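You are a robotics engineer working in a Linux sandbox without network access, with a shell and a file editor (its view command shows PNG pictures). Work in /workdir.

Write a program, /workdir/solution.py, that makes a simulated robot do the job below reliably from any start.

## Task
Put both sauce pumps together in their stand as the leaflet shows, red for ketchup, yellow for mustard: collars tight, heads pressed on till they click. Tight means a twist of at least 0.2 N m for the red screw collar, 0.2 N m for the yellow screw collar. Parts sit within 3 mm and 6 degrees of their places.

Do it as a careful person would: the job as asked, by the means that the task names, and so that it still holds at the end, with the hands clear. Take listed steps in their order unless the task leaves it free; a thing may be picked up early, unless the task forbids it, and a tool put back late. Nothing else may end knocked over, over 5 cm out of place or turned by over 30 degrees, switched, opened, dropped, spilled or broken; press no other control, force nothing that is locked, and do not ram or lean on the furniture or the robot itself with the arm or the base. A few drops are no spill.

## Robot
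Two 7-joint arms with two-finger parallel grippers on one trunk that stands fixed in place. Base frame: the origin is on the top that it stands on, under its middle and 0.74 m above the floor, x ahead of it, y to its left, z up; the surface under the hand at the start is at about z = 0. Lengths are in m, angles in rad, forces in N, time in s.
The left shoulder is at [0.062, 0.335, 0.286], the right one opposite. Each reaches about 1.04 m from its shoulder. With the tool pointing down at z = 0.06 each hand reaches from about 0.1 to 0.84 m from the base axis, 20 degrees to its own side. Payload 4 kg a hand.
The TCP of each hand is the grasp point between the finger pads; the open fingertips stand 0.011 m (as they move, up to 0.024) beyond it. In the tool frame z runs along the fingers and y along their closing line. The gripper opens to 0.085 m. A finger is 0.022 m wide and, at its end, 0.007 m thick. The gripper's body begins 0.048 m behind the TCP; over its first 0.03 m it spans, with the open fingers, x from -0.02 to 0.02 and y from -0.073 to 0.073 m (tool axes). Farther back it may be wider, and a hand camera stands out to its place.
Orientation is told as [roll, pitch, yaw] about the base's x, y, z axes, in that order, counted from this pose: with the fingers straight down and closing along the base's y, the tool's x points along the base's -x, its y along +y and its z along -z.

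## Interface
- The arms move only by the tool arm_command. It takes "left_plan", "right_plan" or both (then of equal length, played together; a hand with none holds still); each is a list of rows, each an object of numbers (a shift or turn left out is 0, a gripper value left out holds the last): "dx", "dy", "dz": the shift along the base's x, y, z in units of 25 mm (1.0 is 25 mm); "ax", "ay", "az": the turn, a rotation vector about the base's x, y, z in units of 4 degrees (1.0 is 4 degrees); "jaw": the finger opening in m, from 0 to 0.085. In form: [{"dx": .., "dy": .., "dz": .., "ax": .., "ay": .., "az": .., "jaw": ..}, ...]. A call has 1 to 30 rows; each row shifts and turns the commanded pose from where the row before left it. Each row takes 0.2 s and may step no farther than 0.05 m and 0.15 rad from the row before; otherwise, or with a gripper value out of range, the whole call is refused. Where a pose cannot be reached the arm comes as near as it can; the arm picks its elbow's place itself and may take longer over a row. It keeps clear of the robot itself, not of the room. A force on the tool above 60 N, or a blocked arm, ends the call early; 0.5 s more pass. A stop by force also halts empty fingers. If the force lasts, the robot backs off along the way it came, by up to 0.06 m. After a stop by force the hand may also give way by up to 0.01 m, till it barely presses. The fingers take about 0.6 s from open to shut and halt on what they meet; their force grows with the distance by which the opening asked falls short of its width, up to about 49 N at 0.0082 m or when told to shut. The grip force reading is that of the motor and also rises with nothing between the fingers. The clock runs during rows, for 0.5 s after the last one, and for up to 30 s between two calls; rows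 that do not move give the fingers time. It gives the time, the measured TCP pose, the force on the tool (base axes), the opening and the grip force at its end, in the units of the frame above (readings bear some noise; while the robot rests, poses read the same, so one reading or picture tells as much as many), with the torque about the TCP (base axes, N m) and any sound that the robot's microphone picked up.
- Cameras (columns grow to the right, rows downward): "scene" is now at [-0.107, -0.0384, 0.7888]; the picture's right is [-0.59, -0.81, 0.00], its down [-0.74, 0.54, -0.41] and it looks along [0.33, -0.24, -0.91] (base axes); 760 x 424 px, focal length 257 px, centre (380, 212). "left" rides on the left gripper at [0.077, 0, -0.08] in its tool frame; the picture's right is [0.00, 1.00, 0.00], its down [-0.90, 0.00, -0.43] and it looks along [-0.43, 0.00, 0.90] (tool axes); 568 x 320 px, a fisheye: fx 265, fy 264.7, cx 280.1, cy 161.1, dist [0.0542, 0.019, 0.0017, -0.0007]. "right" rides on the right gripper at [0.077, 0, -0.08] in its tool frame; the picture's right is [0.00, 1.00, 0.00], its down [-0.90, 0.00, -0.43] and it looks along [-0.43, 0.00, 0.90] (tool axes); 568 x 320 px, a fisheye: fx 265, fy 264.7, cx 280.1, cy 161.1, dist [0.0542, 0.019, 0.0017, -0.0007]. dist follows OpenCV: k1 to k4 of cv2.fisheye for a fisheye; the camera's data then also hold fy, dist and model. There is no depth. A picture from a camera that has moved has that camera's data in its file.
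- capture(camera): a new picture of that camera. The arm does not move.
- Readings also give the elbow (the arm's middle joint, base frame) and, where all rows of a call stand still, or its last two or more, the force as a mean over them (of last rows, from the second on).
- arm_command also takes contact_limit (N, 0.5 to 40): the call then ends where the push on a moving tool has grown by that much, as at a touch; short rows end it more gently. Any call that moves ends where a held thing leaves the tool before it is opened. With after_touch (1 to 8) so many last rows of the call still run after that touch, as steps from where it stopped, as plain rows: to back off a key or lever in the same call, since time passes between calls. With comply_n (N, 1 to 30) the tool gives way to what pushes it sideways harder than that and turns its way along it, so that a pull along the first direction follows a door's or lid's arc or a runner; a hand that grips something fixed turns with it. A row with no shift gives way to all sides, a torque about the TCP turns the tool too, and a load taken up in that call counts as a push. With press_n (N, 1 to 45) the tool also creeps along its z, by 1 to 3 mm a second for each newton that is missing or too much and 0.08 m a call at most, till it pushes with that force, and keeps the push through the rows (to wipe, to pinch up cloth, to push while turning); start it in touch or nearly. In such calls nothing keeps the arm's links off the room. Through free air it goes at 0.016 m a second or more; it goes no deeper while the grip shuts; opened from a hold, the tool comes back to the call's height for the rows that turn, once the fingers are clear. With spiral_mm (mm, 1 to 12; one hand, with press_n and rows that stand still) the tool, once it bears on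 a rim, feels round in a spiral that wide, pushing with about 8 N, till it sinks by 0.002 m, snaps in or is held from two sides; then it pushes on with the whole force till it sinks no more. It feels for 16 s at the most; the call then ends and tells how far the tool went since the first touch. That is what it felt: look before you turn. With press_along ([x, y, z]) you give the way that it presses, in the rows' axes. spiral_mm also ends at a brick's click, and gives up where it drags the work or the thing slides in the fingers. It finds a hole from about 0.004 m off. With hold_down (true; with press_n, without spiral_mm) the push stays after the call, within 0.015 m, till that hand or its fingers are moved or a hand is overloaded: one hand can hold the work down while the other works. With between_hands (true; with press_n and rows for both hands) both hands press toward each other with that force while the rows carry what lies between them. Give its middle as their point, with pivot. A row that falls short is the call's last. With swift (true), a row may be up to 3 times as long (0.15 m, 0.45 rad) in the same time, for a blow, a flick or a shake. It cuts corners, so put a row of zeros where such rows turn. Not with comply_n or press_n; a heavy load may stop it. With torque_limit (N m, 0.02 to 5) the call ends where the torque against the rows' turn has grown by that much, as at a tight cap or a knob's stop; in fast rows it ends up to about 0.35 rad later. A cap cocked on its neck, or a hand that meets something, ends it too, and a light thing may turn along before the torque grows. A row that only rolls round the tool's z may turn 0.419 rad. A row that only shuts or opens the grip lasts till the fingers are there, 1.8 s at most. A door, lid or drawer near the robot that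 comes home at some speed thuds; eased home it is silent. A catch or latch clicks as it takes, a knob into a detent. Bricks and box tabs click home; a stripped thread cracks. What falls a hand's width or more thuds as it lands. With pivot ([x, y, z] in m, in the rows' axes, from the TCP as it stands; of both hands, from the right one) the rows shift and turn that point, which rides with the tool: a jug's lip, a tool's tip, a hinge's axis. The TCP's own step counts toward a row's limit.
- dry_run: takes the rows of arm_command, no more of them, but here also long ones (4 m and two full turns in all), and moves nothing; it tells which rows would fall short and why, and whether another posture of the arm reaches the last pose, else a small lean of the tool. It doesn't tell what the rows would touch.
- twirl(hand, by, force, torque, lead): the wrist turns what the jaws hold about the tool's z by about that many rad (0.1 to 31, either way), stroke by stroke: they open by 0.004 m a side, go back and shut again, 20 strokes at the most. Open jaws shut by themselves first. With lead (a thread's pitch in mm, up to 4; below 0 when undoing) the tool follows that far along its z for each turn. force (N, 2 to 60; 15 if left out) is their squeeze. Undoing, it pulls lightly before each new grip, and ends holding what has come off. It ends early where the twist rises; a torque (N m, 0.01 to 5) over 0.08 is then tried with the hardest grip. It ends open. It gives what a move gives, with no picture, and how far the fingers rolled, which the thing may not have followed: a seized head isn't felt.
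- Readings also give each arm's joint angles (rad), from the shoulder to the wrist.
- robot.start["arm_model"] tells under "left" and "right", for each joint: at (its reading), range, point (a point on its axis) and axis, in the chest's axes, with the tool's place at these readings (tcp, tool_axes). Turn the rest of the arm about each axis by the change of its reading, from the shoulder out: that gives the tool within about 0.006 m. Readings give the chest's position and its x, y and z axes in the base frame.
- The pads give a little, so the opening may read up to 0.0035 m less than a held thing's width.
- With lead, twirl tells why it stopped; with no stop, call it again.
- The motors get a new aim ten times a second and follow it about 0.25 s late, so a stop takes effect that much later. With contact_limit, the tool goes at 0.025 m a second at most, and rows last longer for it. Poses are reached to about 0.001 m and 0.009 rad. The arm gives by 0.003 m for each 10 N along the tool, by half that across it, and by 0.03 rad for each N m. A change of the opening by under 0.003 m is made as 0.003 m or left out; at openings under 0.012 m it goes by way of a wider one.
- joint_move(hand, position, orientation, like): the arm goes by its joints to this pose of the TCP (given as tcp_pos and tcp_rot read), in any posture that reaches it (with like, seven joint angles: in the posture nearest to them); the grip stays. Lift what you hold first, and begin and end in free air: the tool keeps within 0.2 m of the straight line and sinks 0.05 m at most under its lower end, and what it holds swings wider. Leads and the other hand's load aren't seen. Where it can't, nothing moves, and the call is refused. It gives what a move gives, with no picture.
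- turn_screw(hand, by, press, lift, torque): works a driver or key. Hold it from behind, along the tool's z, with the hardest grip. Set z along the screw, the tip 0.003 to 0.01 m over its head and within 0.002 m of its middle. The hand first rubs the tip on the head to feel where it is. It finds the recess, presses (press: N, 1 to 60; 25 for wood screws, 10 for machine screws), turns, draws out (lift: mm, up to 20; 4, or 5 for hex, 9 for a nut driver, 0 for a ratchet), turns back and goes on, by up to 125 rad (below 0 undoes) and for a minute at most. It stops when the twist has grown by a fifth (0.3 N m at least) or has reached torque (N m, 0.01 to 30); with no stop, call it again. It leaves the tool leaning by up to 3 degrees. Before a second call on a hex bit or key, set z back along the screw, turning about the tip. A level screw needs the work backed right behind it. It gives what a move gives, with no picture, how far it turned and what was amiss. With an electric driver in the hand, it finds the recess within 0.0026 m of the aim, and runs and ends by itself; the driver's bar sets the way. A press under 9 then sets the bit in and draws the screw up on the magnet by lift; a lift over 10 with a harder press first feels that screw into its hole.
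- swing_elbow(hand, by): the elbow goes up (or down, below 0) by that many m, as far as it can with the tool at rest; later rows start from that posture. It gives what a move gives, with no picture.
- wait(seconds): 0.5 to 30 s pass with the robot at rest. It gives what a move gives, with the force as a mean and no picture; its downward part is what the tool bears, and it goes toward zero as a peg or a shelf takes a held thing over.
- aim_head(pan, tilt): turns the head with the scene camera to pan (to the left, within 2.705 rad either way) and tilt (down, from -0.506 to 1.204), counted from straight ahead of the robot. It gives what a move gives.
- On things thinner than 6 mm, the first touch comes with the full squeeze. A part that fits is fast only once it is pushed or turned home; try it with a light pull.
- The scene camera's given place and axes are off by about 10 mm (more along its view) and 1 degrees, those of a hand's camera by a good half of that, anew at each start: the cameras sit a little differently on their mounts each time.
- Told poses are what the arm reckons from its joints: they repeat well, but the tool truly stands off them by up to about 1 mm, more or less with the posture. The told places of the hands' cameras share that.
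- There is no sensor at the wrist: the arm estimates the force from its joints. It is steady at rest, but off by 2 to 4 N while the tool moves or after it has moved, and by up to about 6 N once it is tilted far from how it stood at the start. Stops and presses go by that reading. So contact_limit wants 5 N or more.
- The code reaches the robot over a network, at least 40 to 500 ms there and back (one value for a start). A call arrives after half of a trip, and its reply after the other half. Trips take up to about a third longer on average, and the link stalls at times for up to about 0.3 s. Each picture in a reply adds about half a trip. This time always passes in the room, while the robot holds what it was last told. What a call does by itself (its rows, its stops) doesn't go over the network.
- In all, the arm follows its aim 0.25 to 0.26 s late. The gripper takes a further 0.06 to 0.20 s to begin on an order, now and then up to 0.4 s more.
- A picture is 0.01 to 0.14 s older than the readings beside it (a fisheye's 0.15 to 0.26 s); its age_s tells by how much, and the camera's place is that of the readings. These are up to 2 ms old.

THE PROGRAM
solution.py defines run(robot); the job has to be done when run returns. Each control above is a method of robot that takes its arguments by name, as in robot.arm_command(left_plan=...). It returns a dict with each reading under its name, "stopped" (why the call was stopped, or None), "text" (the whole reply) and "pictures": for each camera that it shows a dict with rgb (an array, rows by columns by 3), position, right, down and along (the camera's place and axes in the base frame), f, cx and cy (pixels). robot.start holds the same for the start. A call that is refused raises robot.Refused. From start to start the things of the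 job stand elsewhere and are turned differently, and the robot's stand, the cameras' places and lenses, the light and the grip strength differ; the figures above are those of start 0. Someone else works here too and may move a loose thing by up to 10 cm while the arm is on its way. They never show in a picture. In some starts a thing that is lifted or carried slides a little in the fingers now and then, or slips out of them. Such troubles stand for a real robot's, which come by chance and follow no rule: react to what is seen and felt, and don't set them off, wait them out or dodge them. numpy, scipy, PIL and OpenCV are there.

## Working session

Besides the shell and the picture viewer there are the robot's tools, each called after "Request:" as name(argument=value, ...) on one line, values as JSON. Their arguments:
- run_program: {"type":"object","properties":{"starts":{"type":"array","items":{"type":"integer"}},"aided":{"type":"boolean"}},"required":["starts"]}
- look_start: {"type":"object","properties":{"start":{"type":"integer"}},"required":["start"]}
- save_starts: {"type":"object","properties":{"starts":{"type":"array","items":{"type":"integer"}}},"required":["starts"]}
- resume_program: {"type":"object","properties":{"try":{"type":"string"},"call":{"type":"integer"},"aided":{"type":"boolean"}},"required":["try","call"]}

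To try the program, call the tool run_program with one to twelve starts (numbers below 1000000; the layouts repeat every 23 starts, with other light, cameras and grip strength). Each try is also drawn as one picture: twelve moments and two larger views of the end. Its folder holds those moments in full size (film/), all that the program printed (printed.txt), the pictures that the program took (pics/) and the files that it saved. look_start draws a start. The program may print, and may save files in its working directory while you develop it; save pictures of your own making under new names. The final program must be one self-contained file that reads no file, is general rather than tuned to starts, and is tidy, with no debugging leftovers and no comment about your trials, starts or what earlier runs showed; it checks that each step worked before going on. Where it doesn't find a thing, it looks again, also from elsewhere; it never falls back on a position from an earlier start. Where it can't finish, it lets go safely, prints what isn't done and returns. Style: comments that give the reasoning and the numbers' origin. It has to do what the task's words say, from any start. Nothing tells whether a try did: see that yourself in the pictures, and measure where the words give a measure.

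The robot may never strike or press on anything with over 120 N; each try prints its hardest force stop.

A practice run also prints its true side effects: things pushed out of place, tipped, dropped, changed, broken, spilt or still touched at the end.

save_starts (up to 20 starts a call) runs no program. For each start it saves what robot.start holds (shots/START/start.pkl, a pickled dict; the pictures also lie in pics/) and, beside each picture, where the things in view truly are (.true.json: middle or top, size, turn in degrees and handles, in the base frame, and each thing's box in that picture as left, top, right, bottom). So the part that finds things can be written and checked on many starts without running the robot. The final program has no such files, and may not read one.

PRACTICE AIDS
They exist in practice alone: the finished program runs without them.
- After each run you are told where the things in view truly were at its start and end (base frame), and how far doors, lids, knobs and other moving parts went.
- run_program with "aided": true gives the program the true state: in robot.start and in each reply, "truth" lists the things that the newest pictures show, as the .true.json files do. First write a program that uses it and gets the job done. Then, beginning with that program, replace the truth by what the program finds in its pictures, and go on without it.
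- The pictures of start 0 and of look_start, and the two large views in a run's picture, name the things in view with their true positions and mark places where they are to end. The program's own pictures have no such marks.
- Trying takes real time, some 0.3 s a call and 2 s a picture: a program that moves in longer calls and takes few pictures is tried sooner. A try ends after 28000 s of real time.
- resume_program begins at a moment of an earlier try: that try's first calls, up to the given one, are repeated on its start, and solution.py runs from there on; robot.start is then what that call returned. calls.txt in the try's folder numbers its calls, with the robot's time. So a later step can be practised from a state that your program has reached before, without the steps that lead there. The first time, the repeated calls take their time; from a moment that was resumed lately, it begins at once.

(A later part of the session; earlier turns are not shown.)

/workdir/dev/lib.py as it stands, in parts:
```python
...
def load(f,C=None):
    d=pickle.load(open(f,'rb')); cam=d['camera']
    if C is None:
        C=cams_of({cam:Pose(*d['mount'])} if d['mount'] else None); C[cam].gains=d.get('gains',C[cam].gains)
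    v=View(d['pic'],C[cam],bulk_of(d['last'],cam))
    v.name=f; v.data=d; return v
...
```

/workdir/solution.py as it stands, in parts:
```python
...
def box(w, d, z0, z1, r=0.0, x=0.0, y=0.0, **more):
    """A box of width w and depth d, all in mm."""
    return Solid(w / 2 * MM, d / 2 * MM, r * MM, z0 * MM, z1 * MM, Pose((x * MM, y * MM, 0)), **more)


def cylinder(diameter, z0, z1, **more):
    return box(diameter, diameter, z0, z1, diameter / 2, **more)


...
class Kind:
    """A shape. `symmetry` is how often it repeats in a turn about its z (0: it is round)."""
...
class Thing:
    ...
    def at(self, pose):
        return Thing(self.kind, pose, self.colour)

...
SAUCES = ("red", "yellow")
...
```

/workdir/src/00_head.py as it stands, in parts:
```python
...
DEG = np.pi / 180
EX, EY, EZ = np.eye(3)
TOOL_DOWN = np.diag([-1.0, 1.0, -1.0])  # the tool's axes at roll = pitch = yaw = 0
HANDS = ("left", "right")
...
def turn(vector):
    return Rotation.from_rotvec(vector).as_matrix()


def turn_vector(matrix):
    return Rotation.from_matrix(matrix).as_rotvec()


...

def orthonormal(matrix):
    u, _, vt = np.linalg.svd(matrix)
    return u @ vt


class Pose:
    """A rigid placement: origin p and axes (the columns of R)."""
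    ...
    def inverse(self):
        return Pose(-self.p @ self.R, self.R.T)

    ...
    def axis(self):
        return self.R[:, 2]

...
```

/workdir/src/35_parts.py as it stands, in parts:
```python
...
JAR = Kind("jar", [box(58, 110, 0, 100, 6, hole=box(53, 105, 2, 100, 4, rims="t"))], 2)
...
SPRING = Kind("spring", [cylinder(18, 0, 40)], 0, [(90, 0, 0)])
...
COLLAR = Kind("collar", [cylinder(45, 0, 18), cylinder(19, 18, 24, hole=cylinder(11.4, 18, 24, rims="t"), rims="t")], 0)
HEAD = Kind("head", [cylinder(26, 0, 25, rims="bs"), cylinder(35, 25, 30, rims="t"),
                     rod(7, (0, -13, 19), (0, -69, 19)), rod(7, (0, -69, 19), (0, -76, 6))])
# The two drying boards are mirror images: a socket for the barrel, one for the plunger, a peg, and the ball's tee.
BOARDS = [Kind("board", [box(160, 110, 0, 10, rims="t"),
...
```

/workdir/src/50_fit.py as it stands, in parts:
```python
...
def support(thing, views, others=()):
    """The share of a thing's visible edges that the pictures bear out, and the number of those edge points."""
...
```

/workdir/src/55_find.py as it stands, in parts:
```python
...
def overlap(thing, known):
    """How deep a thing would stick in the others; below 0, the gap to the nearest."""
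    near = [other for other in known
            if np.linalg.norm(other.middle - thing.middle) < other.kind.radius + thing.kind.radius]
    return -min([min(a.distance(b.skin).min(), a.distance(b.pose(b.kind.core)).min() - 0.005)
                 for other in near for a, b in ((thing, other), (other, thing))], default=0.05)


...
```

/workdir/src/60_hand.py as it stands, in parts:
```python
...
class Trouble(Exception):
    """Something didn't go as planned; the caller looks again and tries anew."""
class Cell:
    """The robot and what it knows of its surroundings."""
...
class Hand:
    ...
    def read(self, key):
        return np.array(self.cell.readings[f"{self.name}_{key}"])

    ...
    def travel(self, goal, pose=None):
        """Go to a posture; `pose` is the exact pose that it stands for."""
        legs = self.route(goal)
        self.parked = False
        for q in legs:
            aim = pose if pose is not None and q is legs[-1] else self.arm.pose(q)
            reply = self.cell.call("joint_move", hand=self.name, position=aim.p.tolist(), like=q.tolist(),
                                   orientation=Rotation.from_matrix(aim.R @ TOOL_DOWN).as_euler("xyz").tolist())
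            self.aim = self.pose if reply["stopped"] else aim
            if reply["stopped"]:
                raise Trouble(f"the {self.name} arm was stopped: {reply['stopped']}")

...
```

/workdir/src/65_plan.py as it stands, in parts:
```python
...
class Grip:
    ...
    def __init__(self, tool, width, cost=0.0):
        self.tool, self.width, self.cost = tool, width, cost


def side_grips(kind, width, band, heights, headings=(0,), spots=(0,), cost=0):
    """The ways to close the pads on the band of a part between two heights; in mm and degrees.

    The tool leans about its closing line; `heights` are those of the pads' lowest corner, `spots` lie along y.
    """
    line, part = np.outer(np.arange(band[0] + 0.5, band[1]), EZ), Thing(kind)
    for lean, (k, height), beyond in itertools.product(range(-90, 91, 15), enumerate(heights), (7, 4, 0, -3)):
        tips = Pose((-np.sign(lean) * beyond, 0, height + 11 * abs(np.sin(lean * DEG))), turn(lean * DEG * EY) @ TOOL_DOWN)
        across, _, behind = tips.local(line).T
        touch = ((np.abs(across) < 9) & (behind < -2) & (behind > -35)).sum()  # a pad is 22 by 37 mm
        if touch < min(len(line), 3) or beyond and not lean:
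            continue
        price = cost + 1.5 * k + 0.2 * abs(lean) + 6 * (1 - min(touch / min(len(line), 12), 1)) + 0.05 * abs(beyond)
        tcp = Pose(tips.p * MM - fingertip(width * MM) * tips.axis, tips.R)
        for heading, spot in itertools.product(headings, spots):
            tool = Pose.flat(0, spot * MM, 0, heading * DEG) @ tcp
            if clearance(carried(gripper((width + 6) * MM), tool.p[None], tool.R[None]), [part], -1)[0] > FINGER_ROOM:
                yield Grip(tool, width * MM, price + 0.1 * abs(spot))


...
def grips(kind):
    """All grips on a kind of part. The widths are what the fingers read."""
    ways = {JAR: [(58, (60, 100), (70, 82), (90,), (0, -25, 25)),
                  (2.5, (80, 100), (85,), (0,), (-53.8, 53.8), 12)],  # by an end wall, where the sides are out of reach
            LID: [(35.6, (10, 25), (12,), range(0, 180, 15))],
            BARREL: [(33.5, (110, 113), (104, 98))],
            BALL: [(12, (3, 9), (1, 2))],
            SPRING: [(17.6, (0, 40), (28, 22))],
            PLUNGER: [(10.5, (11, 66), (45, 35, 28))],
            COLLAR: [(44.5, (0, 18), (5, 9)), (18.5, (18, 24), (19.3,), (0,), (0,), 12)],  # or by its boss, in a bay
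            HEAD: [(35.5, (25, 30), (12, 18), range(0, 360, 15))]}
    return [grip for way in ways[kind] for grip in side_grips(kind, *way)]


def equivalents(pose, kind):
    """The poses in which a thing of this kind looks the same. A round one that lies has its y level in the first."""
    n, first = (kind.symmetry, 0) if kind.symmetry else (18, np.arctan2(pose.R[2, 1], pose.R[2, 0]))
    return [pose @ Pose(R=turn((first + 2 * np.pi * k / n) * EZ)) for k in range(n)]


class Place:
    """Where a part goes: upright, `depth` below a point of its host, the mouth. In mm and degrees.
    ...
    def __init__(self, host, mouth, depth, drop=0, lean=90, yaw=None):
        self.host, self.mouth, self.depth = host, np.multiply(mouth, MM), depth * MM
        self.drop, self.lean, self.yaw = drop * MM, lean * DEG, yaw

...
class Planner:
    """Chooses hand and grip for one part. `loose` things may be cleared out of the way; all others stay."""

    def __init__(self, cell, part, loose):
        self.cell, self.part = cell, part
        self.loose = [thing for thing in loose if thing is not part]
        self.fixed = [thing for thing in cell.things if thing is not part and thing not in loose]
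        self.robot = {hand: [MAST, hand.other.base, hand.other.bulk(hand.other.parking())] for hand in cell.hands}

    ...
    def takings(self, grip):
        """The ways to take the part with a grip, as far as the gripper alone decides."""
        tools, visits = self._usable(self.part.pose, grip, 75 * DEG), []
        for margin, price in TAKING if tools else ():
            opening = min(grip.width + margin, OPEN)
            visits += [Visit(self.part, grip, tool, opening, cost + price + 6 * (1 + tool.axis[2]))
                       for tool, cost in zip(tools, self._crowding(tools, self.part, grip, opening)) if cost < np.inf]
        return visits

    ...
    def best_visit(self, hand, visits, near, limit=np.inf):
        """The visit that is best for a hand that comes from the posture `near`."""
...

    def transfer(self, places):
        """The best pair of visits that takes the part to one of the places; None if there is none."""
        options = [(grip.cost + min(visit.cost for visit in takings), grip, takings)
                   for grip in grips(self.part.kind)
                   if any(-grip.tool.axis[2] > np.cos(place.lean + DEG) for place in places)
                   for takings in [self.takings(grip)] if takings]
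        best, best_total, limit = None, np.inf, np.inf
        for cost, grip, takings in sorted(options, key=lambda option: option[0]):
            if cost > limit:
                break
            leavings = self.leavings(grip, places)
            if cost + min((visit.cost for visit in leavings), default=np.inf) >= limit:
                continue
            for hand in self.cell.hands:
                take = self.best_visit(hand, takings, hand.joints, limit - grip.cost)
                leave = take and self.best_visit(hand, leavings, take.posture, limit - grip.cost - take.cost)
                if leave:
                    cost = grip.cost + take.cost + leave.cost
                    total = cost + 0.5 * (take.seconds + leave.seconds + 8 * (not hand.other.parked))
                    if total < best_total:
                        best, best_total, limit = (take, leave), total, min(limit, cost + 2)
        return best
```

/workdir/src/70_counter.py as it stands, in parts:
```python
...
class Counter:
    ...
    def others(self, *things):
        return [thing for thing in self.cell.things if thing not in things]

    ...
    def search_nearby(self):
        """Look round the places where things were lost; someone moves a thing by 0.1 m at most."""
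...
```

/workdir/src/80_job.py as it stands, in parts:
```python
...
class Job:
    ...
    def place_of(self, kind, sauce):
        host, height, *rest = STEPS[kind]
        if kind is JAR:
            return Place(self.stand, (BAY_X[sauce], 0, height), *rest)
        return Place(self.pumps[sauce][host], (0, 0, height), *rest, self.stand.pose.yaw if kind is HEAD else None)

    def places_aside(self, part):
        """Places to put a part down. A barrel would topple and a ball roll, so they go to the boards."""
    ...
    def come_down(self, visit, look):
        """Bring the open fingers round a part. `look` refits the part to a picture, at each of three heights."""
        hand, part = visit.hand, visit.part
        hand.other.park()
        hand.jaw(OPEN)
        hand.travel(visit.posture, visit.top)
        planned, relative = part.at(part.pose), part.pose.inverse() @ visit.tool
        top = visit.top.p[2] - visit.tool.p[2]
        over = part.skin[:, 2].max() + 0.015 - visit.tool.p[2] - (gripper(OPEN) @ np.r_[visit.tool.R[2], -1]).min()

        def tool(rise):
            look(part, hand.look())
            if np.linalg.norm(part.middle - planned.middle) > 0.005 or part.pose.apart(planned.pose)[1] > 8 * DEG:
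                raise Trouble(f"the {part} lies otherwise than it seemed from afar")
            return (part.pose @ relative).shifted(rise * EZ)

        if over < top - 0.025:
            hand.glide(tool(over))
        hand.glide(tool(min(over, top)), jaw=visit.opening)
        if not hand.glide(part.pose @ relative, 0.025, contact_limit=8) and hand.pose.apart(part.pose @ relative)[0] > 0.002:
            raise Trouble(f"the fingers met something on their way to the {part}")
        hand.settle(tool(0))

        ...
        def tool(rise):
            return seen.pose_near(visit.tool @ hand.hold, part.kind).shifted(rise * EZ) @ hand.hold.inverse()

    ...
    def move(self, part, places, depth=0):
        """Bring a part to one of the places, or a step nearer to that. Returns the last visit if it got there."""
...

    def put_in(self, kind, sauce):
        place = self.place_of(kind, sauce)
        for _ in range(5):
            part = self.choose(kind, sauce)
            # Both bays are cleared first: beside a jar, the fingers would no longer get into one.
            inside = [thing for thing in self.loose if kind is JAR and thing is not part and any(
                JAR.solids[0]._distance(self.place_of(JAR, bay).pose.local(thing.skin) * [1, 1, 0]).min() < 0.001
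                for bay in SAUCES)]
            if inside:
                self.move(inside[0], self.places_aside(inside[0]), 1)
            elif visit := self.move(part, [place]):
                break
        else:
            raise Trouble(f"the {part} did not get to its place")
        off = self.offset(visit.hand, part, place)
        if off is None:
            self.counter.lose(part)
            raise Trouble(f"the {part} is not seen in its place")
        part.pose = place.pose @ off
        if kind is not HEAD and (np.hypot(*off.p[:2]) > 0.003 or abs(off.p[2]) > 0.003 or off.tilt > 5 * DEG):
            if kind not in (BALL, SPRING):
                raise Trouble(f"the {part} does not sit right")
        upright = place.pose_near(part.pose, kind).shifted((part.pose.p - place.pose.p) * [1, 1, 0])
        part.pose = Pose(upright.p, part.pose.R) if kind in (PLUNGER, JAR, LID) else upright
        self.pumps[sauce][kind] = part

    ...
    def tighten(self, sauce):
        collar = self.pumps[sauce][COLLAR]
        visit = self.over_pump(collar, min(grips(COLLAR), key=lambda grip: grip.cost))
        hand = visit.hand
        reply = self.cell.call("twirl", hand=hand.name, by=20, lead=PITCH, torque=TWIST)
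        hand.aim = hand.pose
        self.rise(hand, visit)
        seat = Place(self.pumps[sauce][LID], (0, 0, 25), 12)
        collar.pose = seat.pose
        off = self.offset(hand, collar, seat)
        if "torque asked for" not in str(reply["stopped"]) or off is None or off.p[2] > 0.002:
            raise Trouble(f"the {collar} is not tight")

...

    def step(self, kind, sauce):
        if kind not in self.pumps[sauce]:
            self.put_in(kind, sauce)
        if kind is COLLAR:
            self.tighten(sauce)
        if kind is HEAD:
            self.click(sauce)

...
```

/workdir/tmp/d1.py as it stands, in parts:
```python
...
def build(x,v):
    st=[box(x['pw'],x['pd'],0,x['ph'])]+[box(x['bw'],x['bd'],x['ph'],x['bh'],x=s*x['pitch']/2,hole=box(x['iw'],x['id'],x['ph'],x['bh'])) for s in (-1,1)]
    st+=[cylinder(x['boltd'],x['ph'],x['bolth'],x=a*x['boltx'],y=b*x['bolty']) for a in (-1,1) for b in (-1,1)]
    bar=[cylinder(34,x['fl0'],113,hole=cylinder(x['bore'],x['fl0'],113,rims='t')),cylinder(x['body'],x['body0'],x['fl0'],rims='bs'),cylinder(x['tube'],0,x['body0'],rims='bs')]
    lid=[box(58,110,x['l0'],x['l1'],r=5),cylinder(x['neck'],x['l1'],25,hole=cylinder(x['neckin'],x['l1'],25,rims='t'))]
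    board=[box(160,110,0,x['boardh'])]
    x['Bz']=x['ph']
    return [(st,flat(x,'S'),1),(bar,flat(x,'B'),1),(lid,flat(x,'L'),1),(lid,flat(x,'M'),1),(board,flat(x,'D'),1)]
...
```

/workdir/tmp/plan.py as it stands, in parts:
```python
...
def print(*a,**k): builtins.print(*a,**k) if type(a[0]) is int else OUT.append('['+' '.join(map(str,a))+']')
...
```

View /workdir/tmp/a.png

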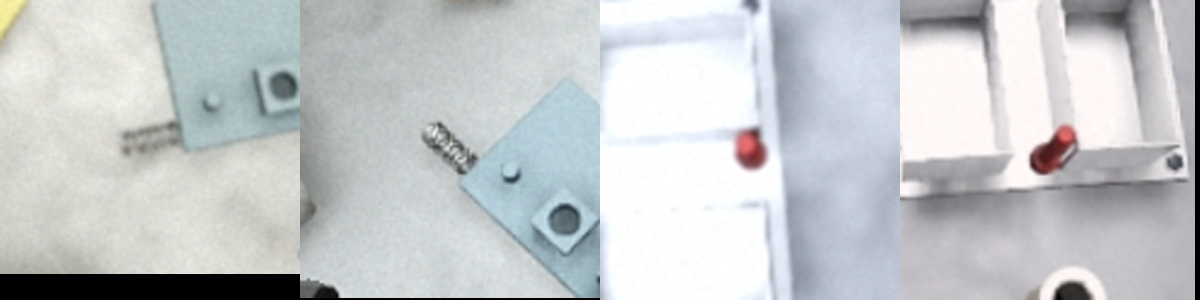

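```bash
cd /workdir && python3 - <<'E'
s=open('src/65_plan.py').read()
s=s.replace('''    n, first = (kind.symmetry, 0) if kind.symmetry else (18, np.arctan2(pose.R[2, 1], pose.R[2, 0]))
    return [pose @ Pose(R=turn((first + 2 * np.pi * k / n) * EZ)) for k in range(n)]''','''    n, first = (kind.symmetry, 0) if kind.symmetry else (18, np.arctan2(pose.R[2, 1], pose.R[2, 0]))
    poses = [pose @ Pose(R=turn((first + 2 * np.pi * k / n) * EZ)) for k in range(n)]
    if kind is SPRING and pose.tilt > 45 * DEG:  # its ends are alike
        poses += [pose @ Pose(kind.height * EZ, TOOL_DOWN) for pose in poses]
    return poses''')
s=s.replace('''    def __init__(self, cell, part, loose):
        self.cell, self.part = cell, part
        self.loose = [thing for thing in loose if thing is not part]
        self.fixed = [thing for thing in cell.things if thing is not part and thing not in loose]''','''    def __init__(self, cell, part, loose, imagined=()):
        self.cell, self.part = cell, part
        self.loose = [thing for thing in loose if thing is not part]
        self.fixed = [thing for thing in [*cell.things, *imagined] if thing is not part and thing not in loose]''')
s=s.replace('''    def transfer(self, places):''','''    def can_take(self):
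        return any(self.best_visit(hand, takings, hand.joints)
                   for grip in grips(self.part.kind) for takings in [self.takings(grip)] for hand in self.cell.hands)

    def transfer(self, places):''')
s=s.replace("    return [grip for way in ways[kind] for grip in side_grips(kind, *way)]","    return sorted((grip for way in ways[kind] for grip in side_grips(kind, *way)), key=lambda grip: grip.cost)")
s=s.replace('"""All grips on a kind of part. The','"""All grips on a kind of part, the best first. The')
open('src/65_plan.py','w').write(s)
s=open('src/80_job.py').read()
i=s.index("            # Both bays are cleared"); j=s.index("                break\n        else:\n            raise Trouble(f\"the {part} did not get")
s=s[:i]+"            if visit := self.move(part, [place]):\n"+s[j:]
s=s.replace('''    def put_in(self, kind, sauce):''','''    def clear_stand(self):
        """Put aside the parts that lie in the bays, or that the pumps would shut in."""
        pumps = [Thing(PUMP, self.place_of(JAR, sauce).pose) for sauce in SAUCES]
        for part in sorted(self.loose, key=lambda part: -part.kind.height):
            for _ in range(3):
                depth = overlap(part, pumps)
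                if part.kind is JAR or depth < -0.045 or depth < -0.002 and Planner(self.cell, part, self.loose, pumps).can_take():
                    break
                self.move(part, self.places_aside(part), 1)

    def put_in(self, kind, sauce):''')
s=s.replace('''    def step(self, kind, sauce):
''','''    def step(self, kind, sauce):
        if kind is JAR:
            self.counter.search_nearby()
            self.clear_stand()
''')
s=s.replace('''        hand, part = visit.hand, visit.part
        self.come_down(visit, self.watch)''','''        hand, part = visit.hand, visit.part
        part.pose = visit.tool @ visit.grip.tool.inverse()  # of its equivalent poses, the one that the grip means
        self.come_down(visit, self.watch)''')
s=s.replace("min(grips(COLLAR), key=lambda grip: grip.cost)","grips(COLLAR)[0]")
open('src/80_job.py','w').write(s)
s=open('src/35_parts.py').read()
s=s.replace("# The two drying boards",'PUMP = Kind("pump", [box(58, 110, 0, 104), cylinder(45, 104, 170)])  # the room that one takes before its head is on\n# The two drying boards')
open('src/35_parts.py','w').write(s)
s=open('src/60_hand.py').read()
s=s.replace('orientation=Rotation.from_matrix(aim.R @ TOOL_DOWN).as_euler("xyz").tolist())','orientation=roll_pitch_yaw(aim.R @ TOOL_DOWN))')
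open('src/60_hand.py','w').write(s)
s=open('src/00_head.py').read()
s=s.replace('''def orthonormal(''','''def roll_pitch_yaw(R):
    """Angles about the base's x, y and z; the roll makes up for whatever yaw is taken at a right-angled pitch."""
    yaw = np.arctan2(R[1, 0], R[0, 0])
    R = turn(-yaw * EZ) @ R
    return [float(np.arctan2(-R[1, 2], R[1, 1])), float(np.arctan2(-R[2, 0], R[0, 0])), float(yaw)]


def orthonormal(''')
open('src/00_head.py','w').write(s)
E
cat > dev/log.py <<'E'


# dev only: a log of what the program believes, beside the truth when the run is aided
import time as _time
_LOG = open('log.txt', 'w'); _TRUTH = {}; _CELL = []
def _v(x, k=1000, d=1): return '[' + ' '.join(f'{a:.{d}f}' for a in np.ravel(x) * k) + ']'
def log(*a):
    c = _CELL[0]; print(f"{c.readings['t']:.0f}s #{c.calls} v{getattr(c, 'count', -1)}", *a, file=_LOG, flush=True)
_call = Cell.call
def _logged_call(self, name, **k):
    if not _CELL: _CELL.append(self); self.calls = 0
    self.calls += 1
    r = _call(self, name, **k)
    if r.get('truth'): _TRUTH['now'] = r['truth']
    if r.get('stopped') or r.get('heard'): log('   ', name, {a: b for a, b in k.items() if 'plan' not in a and a not in ('position', 'orientation', 'like')}, 'STOP', r.get('stopped'), 'HEARD', r.get('heard'), *[_v(r[h + '_contact_force'], 1) for h in HANDS if h + '_plan' in k or k.get('hand') == h])
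    return r
Cell.call = _logged_call
def _true(part, pose=None):
    pose = pose or part.pose
    mid = pose([0, -.0305 if part.kind is HEAD else 0, part.kind.height / 2])
    c = [t for t in _TRUTH.get('now', []) if t['name'].split()[-1] == part.kind.name and (part.colour not in SAUCES or part.colour in t['name'])]
    if not c: return ''
    t = min(c, key=lambda t: np.linalg.norm(t['centre'] - mid))
    return f"err{_v(mid - t['centre'])} tilt {pose.tilt / DEG:.1f}/{t['tilt']}" + (f" yaw {pose.yaw / DEG:.1f}/{t['yaw']}" if part.kind.symmetry else '')
def _wrap(cls, name, after=None, before=None):
    f = getattr(cls, name)
    def g(*a, **k):
        s = before(*a, **k) if before else None
        r = f(*a, **k)
        if after: after(r, s, *a, **k)
        return r
    setattr(cls, name, g)
def _six(P): return _v(P.p) + _v(turn_vector(P.R), 1 / DEG)
def _lean(v): return f'{np.arccos(np.clip(-v.tool.axis[2], -1, 1)) / DEG:.0f}'
_wrap(Counter, 'survey', lambda r, s, self: log('survey', 'stand', _six(r.pose), 'mounts', *[_six(h.camera.mount) for h in self.cell.hands], 'lost', *self.lost))
_wrap(Counter, 'gather', lambda r, s, self, *a, **k: log('gather', len(s), 'wanted; lost', *self.lost, *([f'| {t} {_v(t.middle, d=0)} {t.pose.tilt / DEG:.0f}' for t in s if t not in self.lost] if len(s) < 8 else [])), lambda self, *a, **k: list(self.lost))
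def _rev(r, s, self, t, views):
    sh, n = support(t, views, self.others(t)); log('  review', t, r, f'{sh:.2f}/{n:.0f}', 'moved', _v(t.middle - s), _true(t))
_wrap(Counter, 'review', _rev, lambda self, t, v: t.middle)
_wrap(Job, 'step', None, lambda self, k, s: log('=====', s, k.name, f'cpu {_time.process_time():.0f}'))
_wrap(Job, 'take', lambda r, s, self, v: log(' taken, gap', _v(v.hand.gap)), lambda self, v: log(' take', v.part, v.hand.name, _v(v.part.middle, d=0), 'lean', _lean(v), f'cost {v.cost:.0f} grip {v.grip.cost:.0f} open {v.opening * 1000:.0f}'))
_wrap(Job, 'leave', None, lambda self, v: log(' leave', v.hand.load, 'at', v.place.host, _v(v.place.pose.p, d=0), 'lean', _lean(v), f'drop {v.drop * 1000:.0f}'))
def _load(r, s, self, h, view):
    t = h.load.at(h.pose @ h.hold); sh, n = support(t, [view], self.cell.things)
    log('  load', f'{sh:.2f}/{n:.0f}', 'moved', _v(h.hold(t.kind.middle) - s(t.kind.middle)), _v(turn_vector(h.hold.R @ s.R.T), 1 / DEG), _true(t))
_wrap(Job, 'review_load', _load, lambda self, h, v: h.hold)
def _host(r, s, self, place, views, hiding=()):
    t = r[0].host; sh, n = support(t, views, [x for x in r[1] if x is not t] + list(hiding))
    log('  host', t, f'{sh:.2f}/{n:.0f}', 'moved', _v(r[0].pose.p - place.pose.p), f'{(r[0].pose.yaw - place.pose.yaw) / DEG:.1f}', _true(t))
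_wrap(Job, 'sight_host', _host)
_wrap(Job, 'lower', lambda r, s, self, h, goal, v: log('  lower', r, 'from', s, 'to', _v(h.pose.p - goal.p), 'F', _v(h.read('contact_force'), 1)), lambda self, h, goal, v: _v(h.pose.p - goal.p) + _v(turn_vector(h.pose.R @ goal.R.T), 1 / DEG))
_wrap(Job, 'offset', lambda r, s, self, h, part, place: log('  offset', part, r and _six(r), r and _true(part, place.pose @ r)))
_wrap(Job, 'press', lambda r, s, self, h, *a: log('  press', r, _v(h.pose.p), 'F', _v(h.read('contact_force'), 1)))
_init = Trouble.__init__
def _trouble(self, *a):
    _init(self, *a)
    if _CELL: log('TROUBLE', *a)
Trouble.__init__ = _trouble
E
cat > dev/build.sh <<'E'
#!/bin/bash
# build.sh [final]  -> solution.py with (or without) the dev recorder and log
cd /workdir; if [ "$1" = final ]; then cat src/*.py > solution.py; else cat src/*.py dev/rec.py dev/log.py $2 > solution.py; fi; python3 -m py_compile solution.py && wc -l solution.py
E
chmod +x dev/build.sh
dev/par.sh tmp/plan.py "[12,22,9,10]"; dev/build.sh dev
```

```text
9 barL18>aside jarR jarR15(c3)(g6)>15 lidR15(g4)>15 lidL barL barL balR balR sprR sprR pluR pluL colL15(g4)>15 colL heaR15(g3)>15 heaR travel 164 cpu 60
10 barR>aside pluR45(c10)(g10)>aside>45 jarR15>15 jarR lidR30(g10)>30 lidR15(g4)>15 barR barR15>15 balR balR sprR sprR pluR pluR colR colR11 heaR heaR travel 149 cpu 53
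12 colR(g15)>aside jarR30(g6)>30 jarR15>15 lidR lidL barL barR balR balR sprL75(c4)(g6)>15 sprR pluR pluR colR colR heaR heaL travel 149 cpu 33
22 pluL15(c3)(g3)>aside>15 jarR30(g6)>30 jarR15(g3)>15 lidR45(g11)>aside>45 lidR15(g4)>15 lidR barR barR balR balR sprR sprR pluR pluR colR15(g4)>15 colR heaR heaR15(g3)>15 travel 141 cpu 78
2097 solution.py
```

```bash
cd /workdir && python3 - <<'E'
s=open('src/65_plan.py').read()
s=s.replace("price = cost + 1.5 * k + 0.2 * abs(lean) + 6 * (1 - min(touch / min(len(line), 12), 1)) + 0.05 * abs(beyond)","price = cost + 1.5 * k + 0.12 * abs(lean) + 0.0018 * lean ** 2 + 0.05 * abs(beyond)\n        price += 6 * max(1 - touch / min(len(line), 12), 0)")
s=s.replace("cost + price + 6 * (1 + tool.axis[2]))","cost + price + 20 * (1 + tool.axis[2]))")
open('src/65_plan.py','w').write(s)
E
dev/build.sh dev
```

```text
2098 solution.py
```

Request:
run_program(starts=[49,60,52], aided=true)

```text
start 49: the program ran to its end; ended at 540 s after 332 calls; force stops 0; side effects: none; picture: runs/016_start49/film.png
truly, at the start (base frame, m): sauce jar middle [0.294, -0.386, 0.05], turned -172.0 degrees; red jar lid middle [0.598, -0.379, 0.013], turned 163.0 degrees; pump barrel middle [0.389, -0.365, 0.057], turned 174.0 degrees; valve ball middle [0.422, -0.134, 0.027], turned 81.0 degrees; pump spring middle [0.649, -0.152, 0.02], turned -33.0 degrees; red plunger middle [0.356, 0.096, 0.033], turned 62.0 degrees; sauce jar middle [0.474, 0.531, 0.05], turned -6.0 degrees; yellow jar lid middle [0.547, 0.391, 0.013], turned 53.0 degrees; pump barrel middle [0.443, 0.088, 0.063], turned -40.0 degrees; valve ball middle [0.369, 0.247, 0.027], turned 67.0 degrees; pump spring middle [0.573, 0.191, 0.02], turned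 35.0 degrees; yellow plunger middle [0.338, 0.143, 0.033], turned 103.0 degrees; red screw collar middle [0.585, -0.007, 0.012], turned -53.0 degrees; red pump head middle [0.522, -0.144, 0.015], turned -57.0 degrees; yellow screw collar middle [0.386, 0.502, 0.012], turned 43.0 degrees; yellow pump head middle [0.61, 0.088, 0.015], turned 56.0 degrees
truly, at the end (base frame, m): sauce jar middle [0.45, -0.003, 0.056], turned -90.0 degrees; red jar lid middle [0.45, -0.003, 0.112], turned -89.0 degrees; pump barrel middle [0.389, -0.365, 0.057], turned 174.0 degrees; valve ball middle [0.422, -0.133, 0.027], turned 80.0 degrees; pump spring middle [0.649, -0.152, 0.02], turned -33.0 degrees; red plunger middle [0.356, 0.096, 0.033], turned 62.0 degrees; sauce jar middle [0.45, 0.102, 0.056], turned -90.0 degrees; yellow jar lid middle [0.45, 0.102, 0.114], turned 90.0 degrees; pump barrel middle [0.45, -0.003, 0.071], turned -71.0 degrees; pump spring middle [0.573, 0.191, 0.02], turned 35.0 degrees; yellow plunger middle [0.338, 0.143, 0.033], turned 103.0 degrees; red screw collar middle [0.585, -0.007, 0.012], turned -53.0 degrees; red pump head middle [0.522, -0.144, 0.015], turned -57.0 degrees; yellow screw collar middle [0.386, 0.502, 0.012], turned 43.0 degrees; yellow pump head middle [0.61, 0.088, 0.015], turned 56.0 degrees
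red barrel: the barrel does not sit right
red barrel: no hand can move the barrel
red barrel: no hand can move the barrel
red barrel: no hand can move the barrel
red barrel: no hand can move the barrel
red barrel: no hand can move the barrel
yellow barrel: no hand can move the barrel
yellow barrel: no hand can move the barrel
yellow barrel: no hand can move the barrel
yellow barrel: no hand can move the barrel
yellow barrel: no hand can move the barrel
yellow barrel: no hand can move the barrel
red pump: not done: barrel, ball, spring, plunger, collar, head
yellow pump: not done: barrel, ball, spring, plunger, collar, head

start 60: the program ran to its end; ended at 789 s after 374 calls; force stops 0; side effects: none; picture: runs/016_start60/film.png
truly, at the start (base frame, m): sauce jar middle [0.667, -0.245, 0.05], turned 145.0 degrees; red jar lid middle [0.777, -0.153, 0.013], turned -63.0 degrees; pump barrel middle [0.336, -0.147, 0.057], turned 40.0 degrees; valve ball middle [0.539, -0.095, 0.027], turned 144.0 degrees; pump spring middle [0.498, -0.224, 0.02], turned -156.0 degrees; red plunger middle [0.438, -0.325, 0.033], turned 73.0 degrees; sauce jar middle [0.359, 0.237, 0.05], turned 156.0 degrees; yellow jar lid middle [0.219, 0.359, 0.013], turned 147.0 degrees; pump barrel middle [0.429, 0.011, 0.063], turned 115.0 degrees; valve ball middle [0.258, 0.14, 0.027], turned 148.0 degrees; pump spring middle [0.491, 0.094, 0.02], turned -95.0 degrees; yellow plunger middle [0.407, 0.329, 0.033], turned -79.0 degrees; red screw collar middle [0.872, -0.266, 0.012], turned 164.0 degrees; red pump head middle [0.666, -0.061, 0.015], turned -9.0 degrees; yellow screw collar middle [0.274, -0.03, 0.012], turned -94.0 degrees; yellow pump head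 middle [0.428, 0.157, 0.015], turned -19.0 degrees
truly, at the end (base frame, m): sauce jar middle [0.791, -0.238, 0.035], turned -63.0 degrees; red jar lid middle [0.78, -0.146, 0.013], turned -63.0 degrees; pump barrel middle [0.336, -0.147, 0.057], turned 40.0 degrees; valve ball middle [0.539, -0.095, 0.027], turned 144.0 degrees; pump spring middle [0.498, -0.224, 0.02], turned -156.0 degrees; red plunger middle [0.438, -0.325, 0.033], turned 73.0 degrees; sauce jar middle [0.461, -0.037, 0.056], turned 135.0 degrees; yellow jar lid middle [0.219, 0.359, 0.013], turned 147.0 degrees; pump barrel middle [0.429, 0.011, 0.063], turned 115.0 degrees; pump spring middle [0.491, 0.094, 0.02], turned -95.0 degrees; yellow plunger middle [0.407, 0.329, 0.033], turned -79.0 degrees; red screw collar middle [0.872, -0.266, 0.012], turned 164.0 degrees; red pump head middle [0.666, -0.061, 0.015], turned -9.0 degrees; yellow screw collar middle [0.274, -0.03, 0.012], turned -94.0 degrees; yellow pump head middle [0.428, 0.157, 0.015], turned -19.0 degrees
yellow jar: the jar slipped out of the fingers
yellow jar: no jar was found for the yellow pump
yellow jar: no jar was found for the yellow pump
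yellow jar: no jar was found for the yellow pump
yellow jar: no hand can move the jar
yellow jar: no hand can move the jar
red lid: no hand can move the jar
red lid: no hand can move the jar
red lid: no hand can move the jar
red lid: no hand can move the jar
red lid: no hand can move the jar
red lid: no hand can move the jar
red pump: not done: lid, barrel, ball, spring, plunger, collar, head
yellow pump: not done: jar, lid, barrel, ball, spring, plunger, collar, head

start 52: the program ran to its end; ended at 510 s after 201 calls; force stops 0; side effects: none; picture: runs/016_start52/film.png
truly, at the start (base frame, m): sauce jar middle [0.751, -0.443, 0.05], turned 23.0 degrees; red jar lid middle [0.854, -0.2, 0.013], turned -117.0 degrees; pump barrel middle [0.556, 0.084, 0.057], turned 80.0 degrees; valve ball middle [0.609, -0.243, 0.027], turned 138.0 degrees; pump spring middle [0.69, -0.155, 0.02], turned 10.0 degrees; red plunger middle [0.795, -0.285, 0.033], turned -48.0 degrees; sauce jar middle [0.111, 0.138, 0.05], turned 127.0 degrees; yellow jar lid middle [0.423, 0.11, 0.013], turned -137.0 degrees; pump barrel middle [0.311, 0.056, 0.067], turned 108.0 degrees; valve ball middle [0.357, 0.013, 0.027], turned 137.0 degrees; pump spring middle [0.224, 0.119, 0.02], turned -158.0 degrees; yellow plunger middle [0.177, 0.006, 0.033], turned 98.0 degrees; red screw collar middle [0.658, -0.043, 0.012], turned 144.0 degrees; red pump head middle [0.395, -0.167, 0.015], turned -5.0 degrees; yellow screw collar middle [0.369, 0.236, 0.012], turned 45.0 degrees; yellow pump head middle [0.489, 0.2, 0.015], turned 58.0 degrees
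truly, at the end (base frame, m): sauce jar middle [0.532, -0.107, 0.056], turned -45.0 degrees; red jar lid middle [0.854, -0.2, 0.013], turned -117.0 degrees; pump barrel middle [0.556, 0.084, 0.057], turned 80.0 degrees; pump spring middle [0.69, -0.155, 0.02], turned 10.0 degrees; red plunger middle [0.795, -0.285, 0.033], turned -48.0 degrees; sauce jar middle [0.111, 0.138, 0.05], turned 127.0 degrees; yellow jar lid middle [0.423, 0.11, 0.013], turned -137.0 degrees; pump barrel middle [0.311, 0.056, 0.067], turned 108.0 degrees; valve ball middle [0.357, 0.013, 0.027], turned 137.0 degrees; pump spring middle [0.224, 0.119, 0.02], turned -158.0 degrees; yellow plunger middle [0.177, 0.006, 0.033], turned 98.0 degrees; red screw collar middle [0.658, -0.043, 0.012], turned 144.0 degrees; red pump head middle [0.395, -0.167, 0.015], turned -5.0 degrees; yellow screw collar middle [0.369, 0.236, 0.012], turned 45.0 degrees; yellow pump head middle [0.489, 0.2, 0.015], turned 58.0 degrees
red jar: the jar is not where it was
red jar: joint_move was refused: it found no way there; nothing moved
yellow jar: no hand can move the jar
yellow jar: no hand can move the jar
yellow jar: no hand can move the jar
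yellow jar: no hand can move the jar
yellow jar: no hand can move the jar
yellow jar: no hand can move the jar
red lid: no hand can move the jar
red lid: no hand can move the jar
red lid: no hand can move the jar
red lid: no hand can move the jar
red lid: no hand can move the jar
red lid: no hand can move the jar
red pump: not done: lid, barrel, ball, spring, plunger, collar, head
yellow pump: not done: jar, lid, barrel, ball, spring, plunger, collar, head
```

```bash
cd /workdir; cut -c1-210 runs/016_start49/log.txt | head -110
```

```text
74s #53 v15 gather 20 wanted; lost
154s #80 v23 survey stand [450.2 49.9 -0.1][-0.1 -0.1 90.0] mounts [2.9 -5.8 -3.6][0.7 0.4 0.2] [-4.7 -0.3 13.6][-0.4 0.1 0.5] lost
164s #82 v23 ===== red jar cpu 43
164s #82 v23  take barrel left [443 88 62] lean 0 cost 0 grip 0 open 54
168s #85 v24   review barrel True 0.89/70 moved [-0.0 0.4 0.0] err[0.3 0.2 -0.5] tilt 0.0/0
171s #88 v25   review barrel True 0.91/98 moved [-0.1 0.1 0.0] err[0.2 0.2 -0.5] tilt 0.0/0
175s #92 v26   review barrel True 0.71/102 moved [0.8 -0.7 -0.0] err[1.0 -0.5 -0.5] tilt 0.0/0
182s #99 v27   load 0.69/88 moved [-1.5 0.0 0.1] [0.2 -2.1 0.4] err[1.9 -1.4 -0.6] tilt 2.1/0
182s #99 v27  taken, gap [34.0]
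182s #99 v27  leave barrel at board [368 -125 10] lean 2 drop 0
188s #103 v28   load 0.78/90 moved [0.5 0.1 -0.1] [-0.0 0.3 -0.0] err[0.5 -1.8 -0.7] tilt 0.3/2
188s #103 v28   host board 0.81/199 moved [0.5 -0.6 -1.2] -0.0 
190s #106 v29   load 0.73/88 moved [0.4 -0.1 -0.1] [0.1 -0.0 0.2] err[0.5 -2.2 0.1] tilt 0.2/2
190s #106 v29   host board 0.77/189 moved [0.4 -0.7 -1.1] -0.0 
195s #108 v29   lower True from [-0.0 -0.2 34.8][-0.1 0.2 0.1] to [-0.0 0.3 1.3] F [-0.4 1.7 3.5]
199s #111 v29  take jar left [294 -387 50] lean 15 cost 1 grip 2 open 78
208s #115 v30   review jar True 0.97/167 moved [0.5 0.8 -0.2] err[0.5 0.1 -0.0] tilt 0.0/0 yaw -172.5/-172.0
211s #118 v31   review jar True 0.97/167 moved [-0.3 -0.5 0.0] err[0.2 -0.4 -0.0] tilt 0.1/0 yaw -172.5/-172.0
216s #122 v32   review jar True 0.80/128 moved [0.2 0.1 0.0] err[0.4 -0.3 0.0] tilt 0.1/0 yaw -172.4/-172.0
222s #128 v33   load 0.85/102 moved [-0.3 0.1 -0.1] [0.0 -0.2 -0.2] err[-0.3 -1.6 -0.1] tilt 0.3/0 yaw -172.2/-172.0
222s #128 v33  taken, gap [58.1]
222s #128 v33  leave jar at stand [450 -2 6] lean 15 drop 0
229s #132 v34   load 0.78/103 moved [0.2 0.0 -0.0] [-0.1 0.1 0.0] err[1.2 0.2 -0.1] tilt 0.3/0 yaw -89.9/-90.0
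229s #132 v34   host stand 0.83/286 moved [-0.4 0.2 0.0] 0.0 
231s #135 v35   load 0.85/103 moved [-0.6 0.1 0.0] [-0.1 -0.1 -0.0] err[1.6 0.5 -0.3] tilt 0.2/0 yaw -89.9/-90.0
231s #135 v35   host stand 0.85/284 moved [-0.3 0.4 0.1] 0.0 
234s #137 v35     arm_command {'contact_limit': 7} STOP stopped in row 6 (left hand): the force on the tool changed by as much as was asked; the commanded pose now lies on the row's line, as far along as the to
251s #138 v35   lower False from [-0.3 0.0 59.3][0.0 -0.2 0.1] to [-1.5 4.8 49.3] F [-3.1 -10.5 5.4]
253s #141 v36   load 0.73/118 moved [2.2 -0.4 -0.5] [0.9 5.6 0.2] err[1.5 -0.1 -0.4] tilt 5.4/6 yaw -90.3/-90.0
253s #141 v36   host stand 0.90/268 moved [-0.2 0.4 0.1] 0.1 
257s #145 v36     arm_command {'contact_limit': 7} STOP stopped in row 4 (left hand): the force on the tool changed by as much as was asked; the commanded pose now lies on the row's line, as far along as the to
277s #146 v36     arm_command {'press_n': 10, 'spiral_mm': 4, 'press_along': [0, 0, -1]} STOP stopped in row 3 (left hand): it sank and bears again, or is held from two sides; the commanded pose is now the meas
277s #146 v36   lower True from [-0.3 0.3 54.4][2.3 -0.3 1.4] to [-0.2 -1.4 -2.3] F [0.8 0.0 1.1]
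288s #155 v38   host stand 0.64/811 moved [-0.5 -0.3 0.1] 0.1 
288s #155 v38   offset jar [-0.5 -0.1 -1.1][0.2 0.4 179.8] err[0.8 0.5 -1.2] tilt 0.3/0 yaw -90.2/-90.0
291s #157 v38 ===== yellow jar cpu 50
291s #157 v38  take jar left [474 532 50] lean 0 cost 0 grip 0 open 78
298s #160 v39   review jar True 0.94/167 moved [-0.6 -0.6 -0.2] err[-0.1 0.0 -0.0] tilt 0.0/0 yaw -6.2/-6.0
301s #163 v40   review jar True 0.96/167 moved [-0.3 0.3 0.0] err[-0.4 0.3 -0.0] tilt 0.0/0 yaw -6.3/-6.0
305s #167 v41   review jar True 0.80/113 moved [-0.0 -0.2 0.0] err[-0.4 0.2 0.0] tilt 0.1/0 yaw -6.3/-6.0
312s #173 v42   load 0.81/81 moved [0.0 0.3 -0.1] [0.2 -0.1 0.1] err[0.3 0.0 0.3] tilt 0.3/0 yaw -6.4/-6.0
312s #173 v42  taken, gap [58.1]
312s #173 v42  leave jar at stand [450 102 6] lean 0 drop 0
318s #177 v43   load 0.84/81 moved [-0.3 0.0 0.3] [0.1 0.1 0.1] err[1.0 0.5 -0.2] tilt 0.4/0 yaw -89.9/-90.0
318s #177 v43   host stand 0.84/195 moved [-0.2 -0.0 0.3] 0.1 
320s #180 v44   load 0.84/83 moved [-0.0 -0.1 -0.0] [0.1 -0.0 -0.1] err[0.3 0.4 -0.7] tilt 0.2/0 yaw -89.8/-90.0
320s #180 v44   host stand 0.92/193 moved [-0.1 -0.1 0.3] -0.0 
328s #182 v44   lower True from [-0.3 -0.5 59.6][-0.2 0.1 0.2] to [-0.0 -0.4 -0.1] F [-0.6 0.7 0.3]
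340s #191 v46   host stand 0.67/635 moved [-0.0 -0.0 -0.2] -0.1 
340s #191 v46   offset jar [-0.0 -0.5 -1.0][-0.2 -0.5 -179.8] err[1.2 1.0 -1.0] tilt 0.3/0 yaw -89.9/-90.0
342s #193 v46 ===== red lid cpu 52
342s #193 v46  take red lid right [599 -380 13] lean 0 cost 0 grip 1 open 56
352s #198 v47   review red lid True 0.87/184 moved [-0.4 0.3 -0.2] err[0.3 -0.3 -0.5] tilt 0.1/0 yaw 162.6/163.0
355s #201 v48   review red lid True 0.76/184 moved [0.1 0.2 0.1] err[0.4 -0.1 -0.4] tilt 0.1/0 yaw 162.7/163.0
359s #205 v49   review red lid True 0.75/166 moved [0.2 -0.1 -0.0] err[0.6 -0.2 -0.4] tilt 0.1/0 yaw 162.8/163.0
366s #211 v50   load 0.79/130 moved [-0.0 0.7 -0.8] [-1.0 -0.7 0.3] err[0.6 -0.3 0.8] tilt 1.4/0 yaw 162.5/163.0
366s #211 v50  taken, gap [34.3]
366s #211 v50  leave red lid at jar [450 -2 100] lean 0 drop 0
372s #215 v51   load 0.75/129 moved [0.2 -0.1 -0.2] [0.2 0.1 0.1] err[0.2 0.0 1.8] tilt 0.3/1 yaw -90.4/-90.0
372s #215 v51   host jar 0.64/27 moved [-0.3 0.0 -0.1] 0.2 err[0.6 0.4 -0.2] tilt 0.3/0 yaw -90.0/-90.0
374s #218 v52   load 0.76/131 moved [-0.0 -0.2 -0.3] [0.2 -0.0 -0.0] err[-0.1 0.6 1.7] tilt 0.3/1 yaw -89.9/-90.0
374s #218 v52   host jar 0.60/13 moved [-0.1 0.2 0.0] 0.1 err[0.8 0.6 -0.1] tilt 0.3/0 yaw -90.1/-90.0
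376s #220 v52     arm_command {'contact_limit': 7} STOP stopped in row 5 (right hand): the force on the tool changed by as much as was asked; the commanded pose now lies on the row's line, as far along as the t
386s #221 v52     arm_command {'press_n': 10, 'spiral_mm': 4, 'press_along': [0, 0, -1]} STOP stopped in row 3 (right hand): it sank and bears again, or is held from two sides; the commanded pose is now the mea
386s #221 v52   lower True from [-0.2 -0.0 10.8][0.2 -0.1 -0.3] to [-1.3 -1.4 -0.2] F [0.0 2.1 1.8]
398s #230 v54   host jar 0.04/312 moved [0.2 -1.1 -0.5] -0.2 err[1.1 -0.6 -0.6] tilt 0.3/0 yaw -90.4/-90.0
398s #230 v54   offset red lid [-0.4 -1.2 0.9][0.4 0.1 1.3] err[0.3 1.0 1.3] tilt 0.4/0 yaw -88.9/-89.0
400s #232 v54 ===== yellow lid cpu 54
400s #232 v54  take yellow lid left [548 391 13] lean 0 cost 0 grip 1 open 56
416s #239 v55   review yellow lid True 0.89/184 moved [-0.6 -0.6 -0.3] err[0.4 -0.2 -0.5] tilt 0.0/0 yaw -127.3/53.0
419s #242 v56   review yellow lid True 0.76/181 moved [-0.1 -0.2 0.0] err[0.3 -0.4 -0.4] tilt 0.1/0 yaw -127.3/53.0
423s #246 v57   review yellow lid True 0.73/159 moved [0.0 0.1 -0.0] err[0.3 -0.2 -0.4] tilt 0.1/0 yaw -127.4/53.0
430s #252 v58   load 0.74/143 moved [-0.3 0.2 -0.5] [0.4 -1.3 -0.3] err[0.2 -0.6 0.5] tilt 1.5/0 yaw -127.1/53.0
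430s #252 v58  taken, gap [34.3]
430s #252 v58  leave yellow lid at jar [450 102 100] lean 0 drop 0
437s #256 v59   load 0.83/142 moved [0.0 0.2 -0.6] [0.0 -0.3 -0.4] err[-0.3 0.1 0.8] tilt 0.5/1 yaw -89.5/90.0
437s #256 v59   host jar 0.77/58 moved [0.0 -0.2 1.4] 0.4 err[1.2 0.9 1.3] tilt 0.3/0 yaw -89.5/-90.0
439s #259 v60   load 0.88/144 moved [0.3 0.1 -0.1] [0.1 0.0 0.1] err[-0.3 0.2 1.5] tilt 0.0/2 yaw -89.6/90.0
439s #259 v60   host jar 0.48/60 moved [-0.1 0.4 1.2] 0.1 err[1.1 1.4 1.1] tilt 0.3/0 yaw -89.8/-90.0
442s #261 v60   lower True from [0.0 -0.4 10.9][-0.1 -0.0 0.2] to [-0.1 0.3 1.3] F [-2.3 -1.0 3.2]
454s #270 v62   host jar 0.10/348 moved [0.1 1.5 1.0] -0.0 err[0.2 1.4 1.0] tilt 0.3/0 yaw -89.9/-90.0
454s #270 v62   offset yellow lid [1.1 0.0 1.7][-0.5 0.3 -0.3] err[0.1 -1.0 0.1] tilt 0.6/1 yaw -90.2/90.0
456s #272 v62 ===== red barrel cpu 57
456s #272 v62  take barrel left [368 -125 66] lean 0 cost 0 grip 0 open 54
461s #275 v63   review barrel True 0.78/72 moved [-0.7 1.1 0.1] err[0.3 0.8 -0.5] tilt 0.0/0
464s #278 v64   review barrel True 0.92/86 moved [-0.6 -0.5 -0.0] err[-0.3 0.4 -0.5] tilt 0.0/0
468s #282 v65   review barrel True 0.73/89 moved [-1.2 0.2 -0.0] err[-1.5 0.6 -0.5] tilt 0.0/0
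474s #288 v66   load 0.88/90 moved [0.4 -0.3 0.2] [0.3 -1.0 0.3] err[-1.9 -0.0 0.1] tilt 1.0/1
474s #288 v66  taken, gap [34.0]
474s #288 v66  leave barrel at red lid [448 -2 15] lean 0 drop 6
478s #292 v67   load 0.82/89 moved [-1.0 0.2 0.5] [-0.0 -0.6 0.4] err[-2.6 -0.5 -0.3] tilt 0.9/1
478s #292 v67   host red lid 0.84/161 moved [0.5 -1.1 2.1] 0.0 err[0.8 -0.1 2.5] tilt 0.4/0 yaw -88.9/-89.0
480s #295 v68   load 0.80/90 moved [-0.4 0.2 0.2] [-0.2 0.1 -0.1] err[-2.7 -0.7 -0.7] tilt 0.1/2
480s #295 v68   host red lid 0.83/158 moved [0.6 -1.1 2.1] 0.1 err[0.9 -0.1 2.5] tilt 0.4/0 yaw -88.9/-89.0
488s #297 v68   lower True from [0.1 -0.4 111.6][0.0 -0.1 0.0] to [0.1 -0.2 1.3] F [-0.8 -1.3 -0.7]
498s #306 v70   host red lid 0.54/359 moved [1.7 -1.1 1.3] -0.1 err[0.0 -0.0 1.7] tilt 0.5/0 yaw -89.0/-89.0
498s #306 v70   offset barrel [-3.0 -1.1 -1.9][-1.6 0.8 -80.7] err[-2.3 2.5 -1.5] tilt 1.7/0
498s #306 v70 TROUBLE the barrel does not sit right
501s #308 v70 ===== red barrel cpu 59
501s #308 v70 TROUBLE no hand can move the barrel
504s #310 v70 ===== red barrel cpu 61
504s #310 v70 TROUBLE no hand can move the barrel
507s #312 v70 ===== red barrel cpu 62
507s #312 v70 TROUBLE no hand can move the barrel
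510s #314 v70 ===== red barrel cpu 64
510s #314 v70 TROUBLE no hand can move the barrel
513s #316 v70 ===== red barrel cpu 65
513s #316 v70 TROUBLE no hand can move the barrel
516s #318 v70 ===== yellow barrel cpu 67
516s #318 v70 TROUBLE no hand can move the barrel
```

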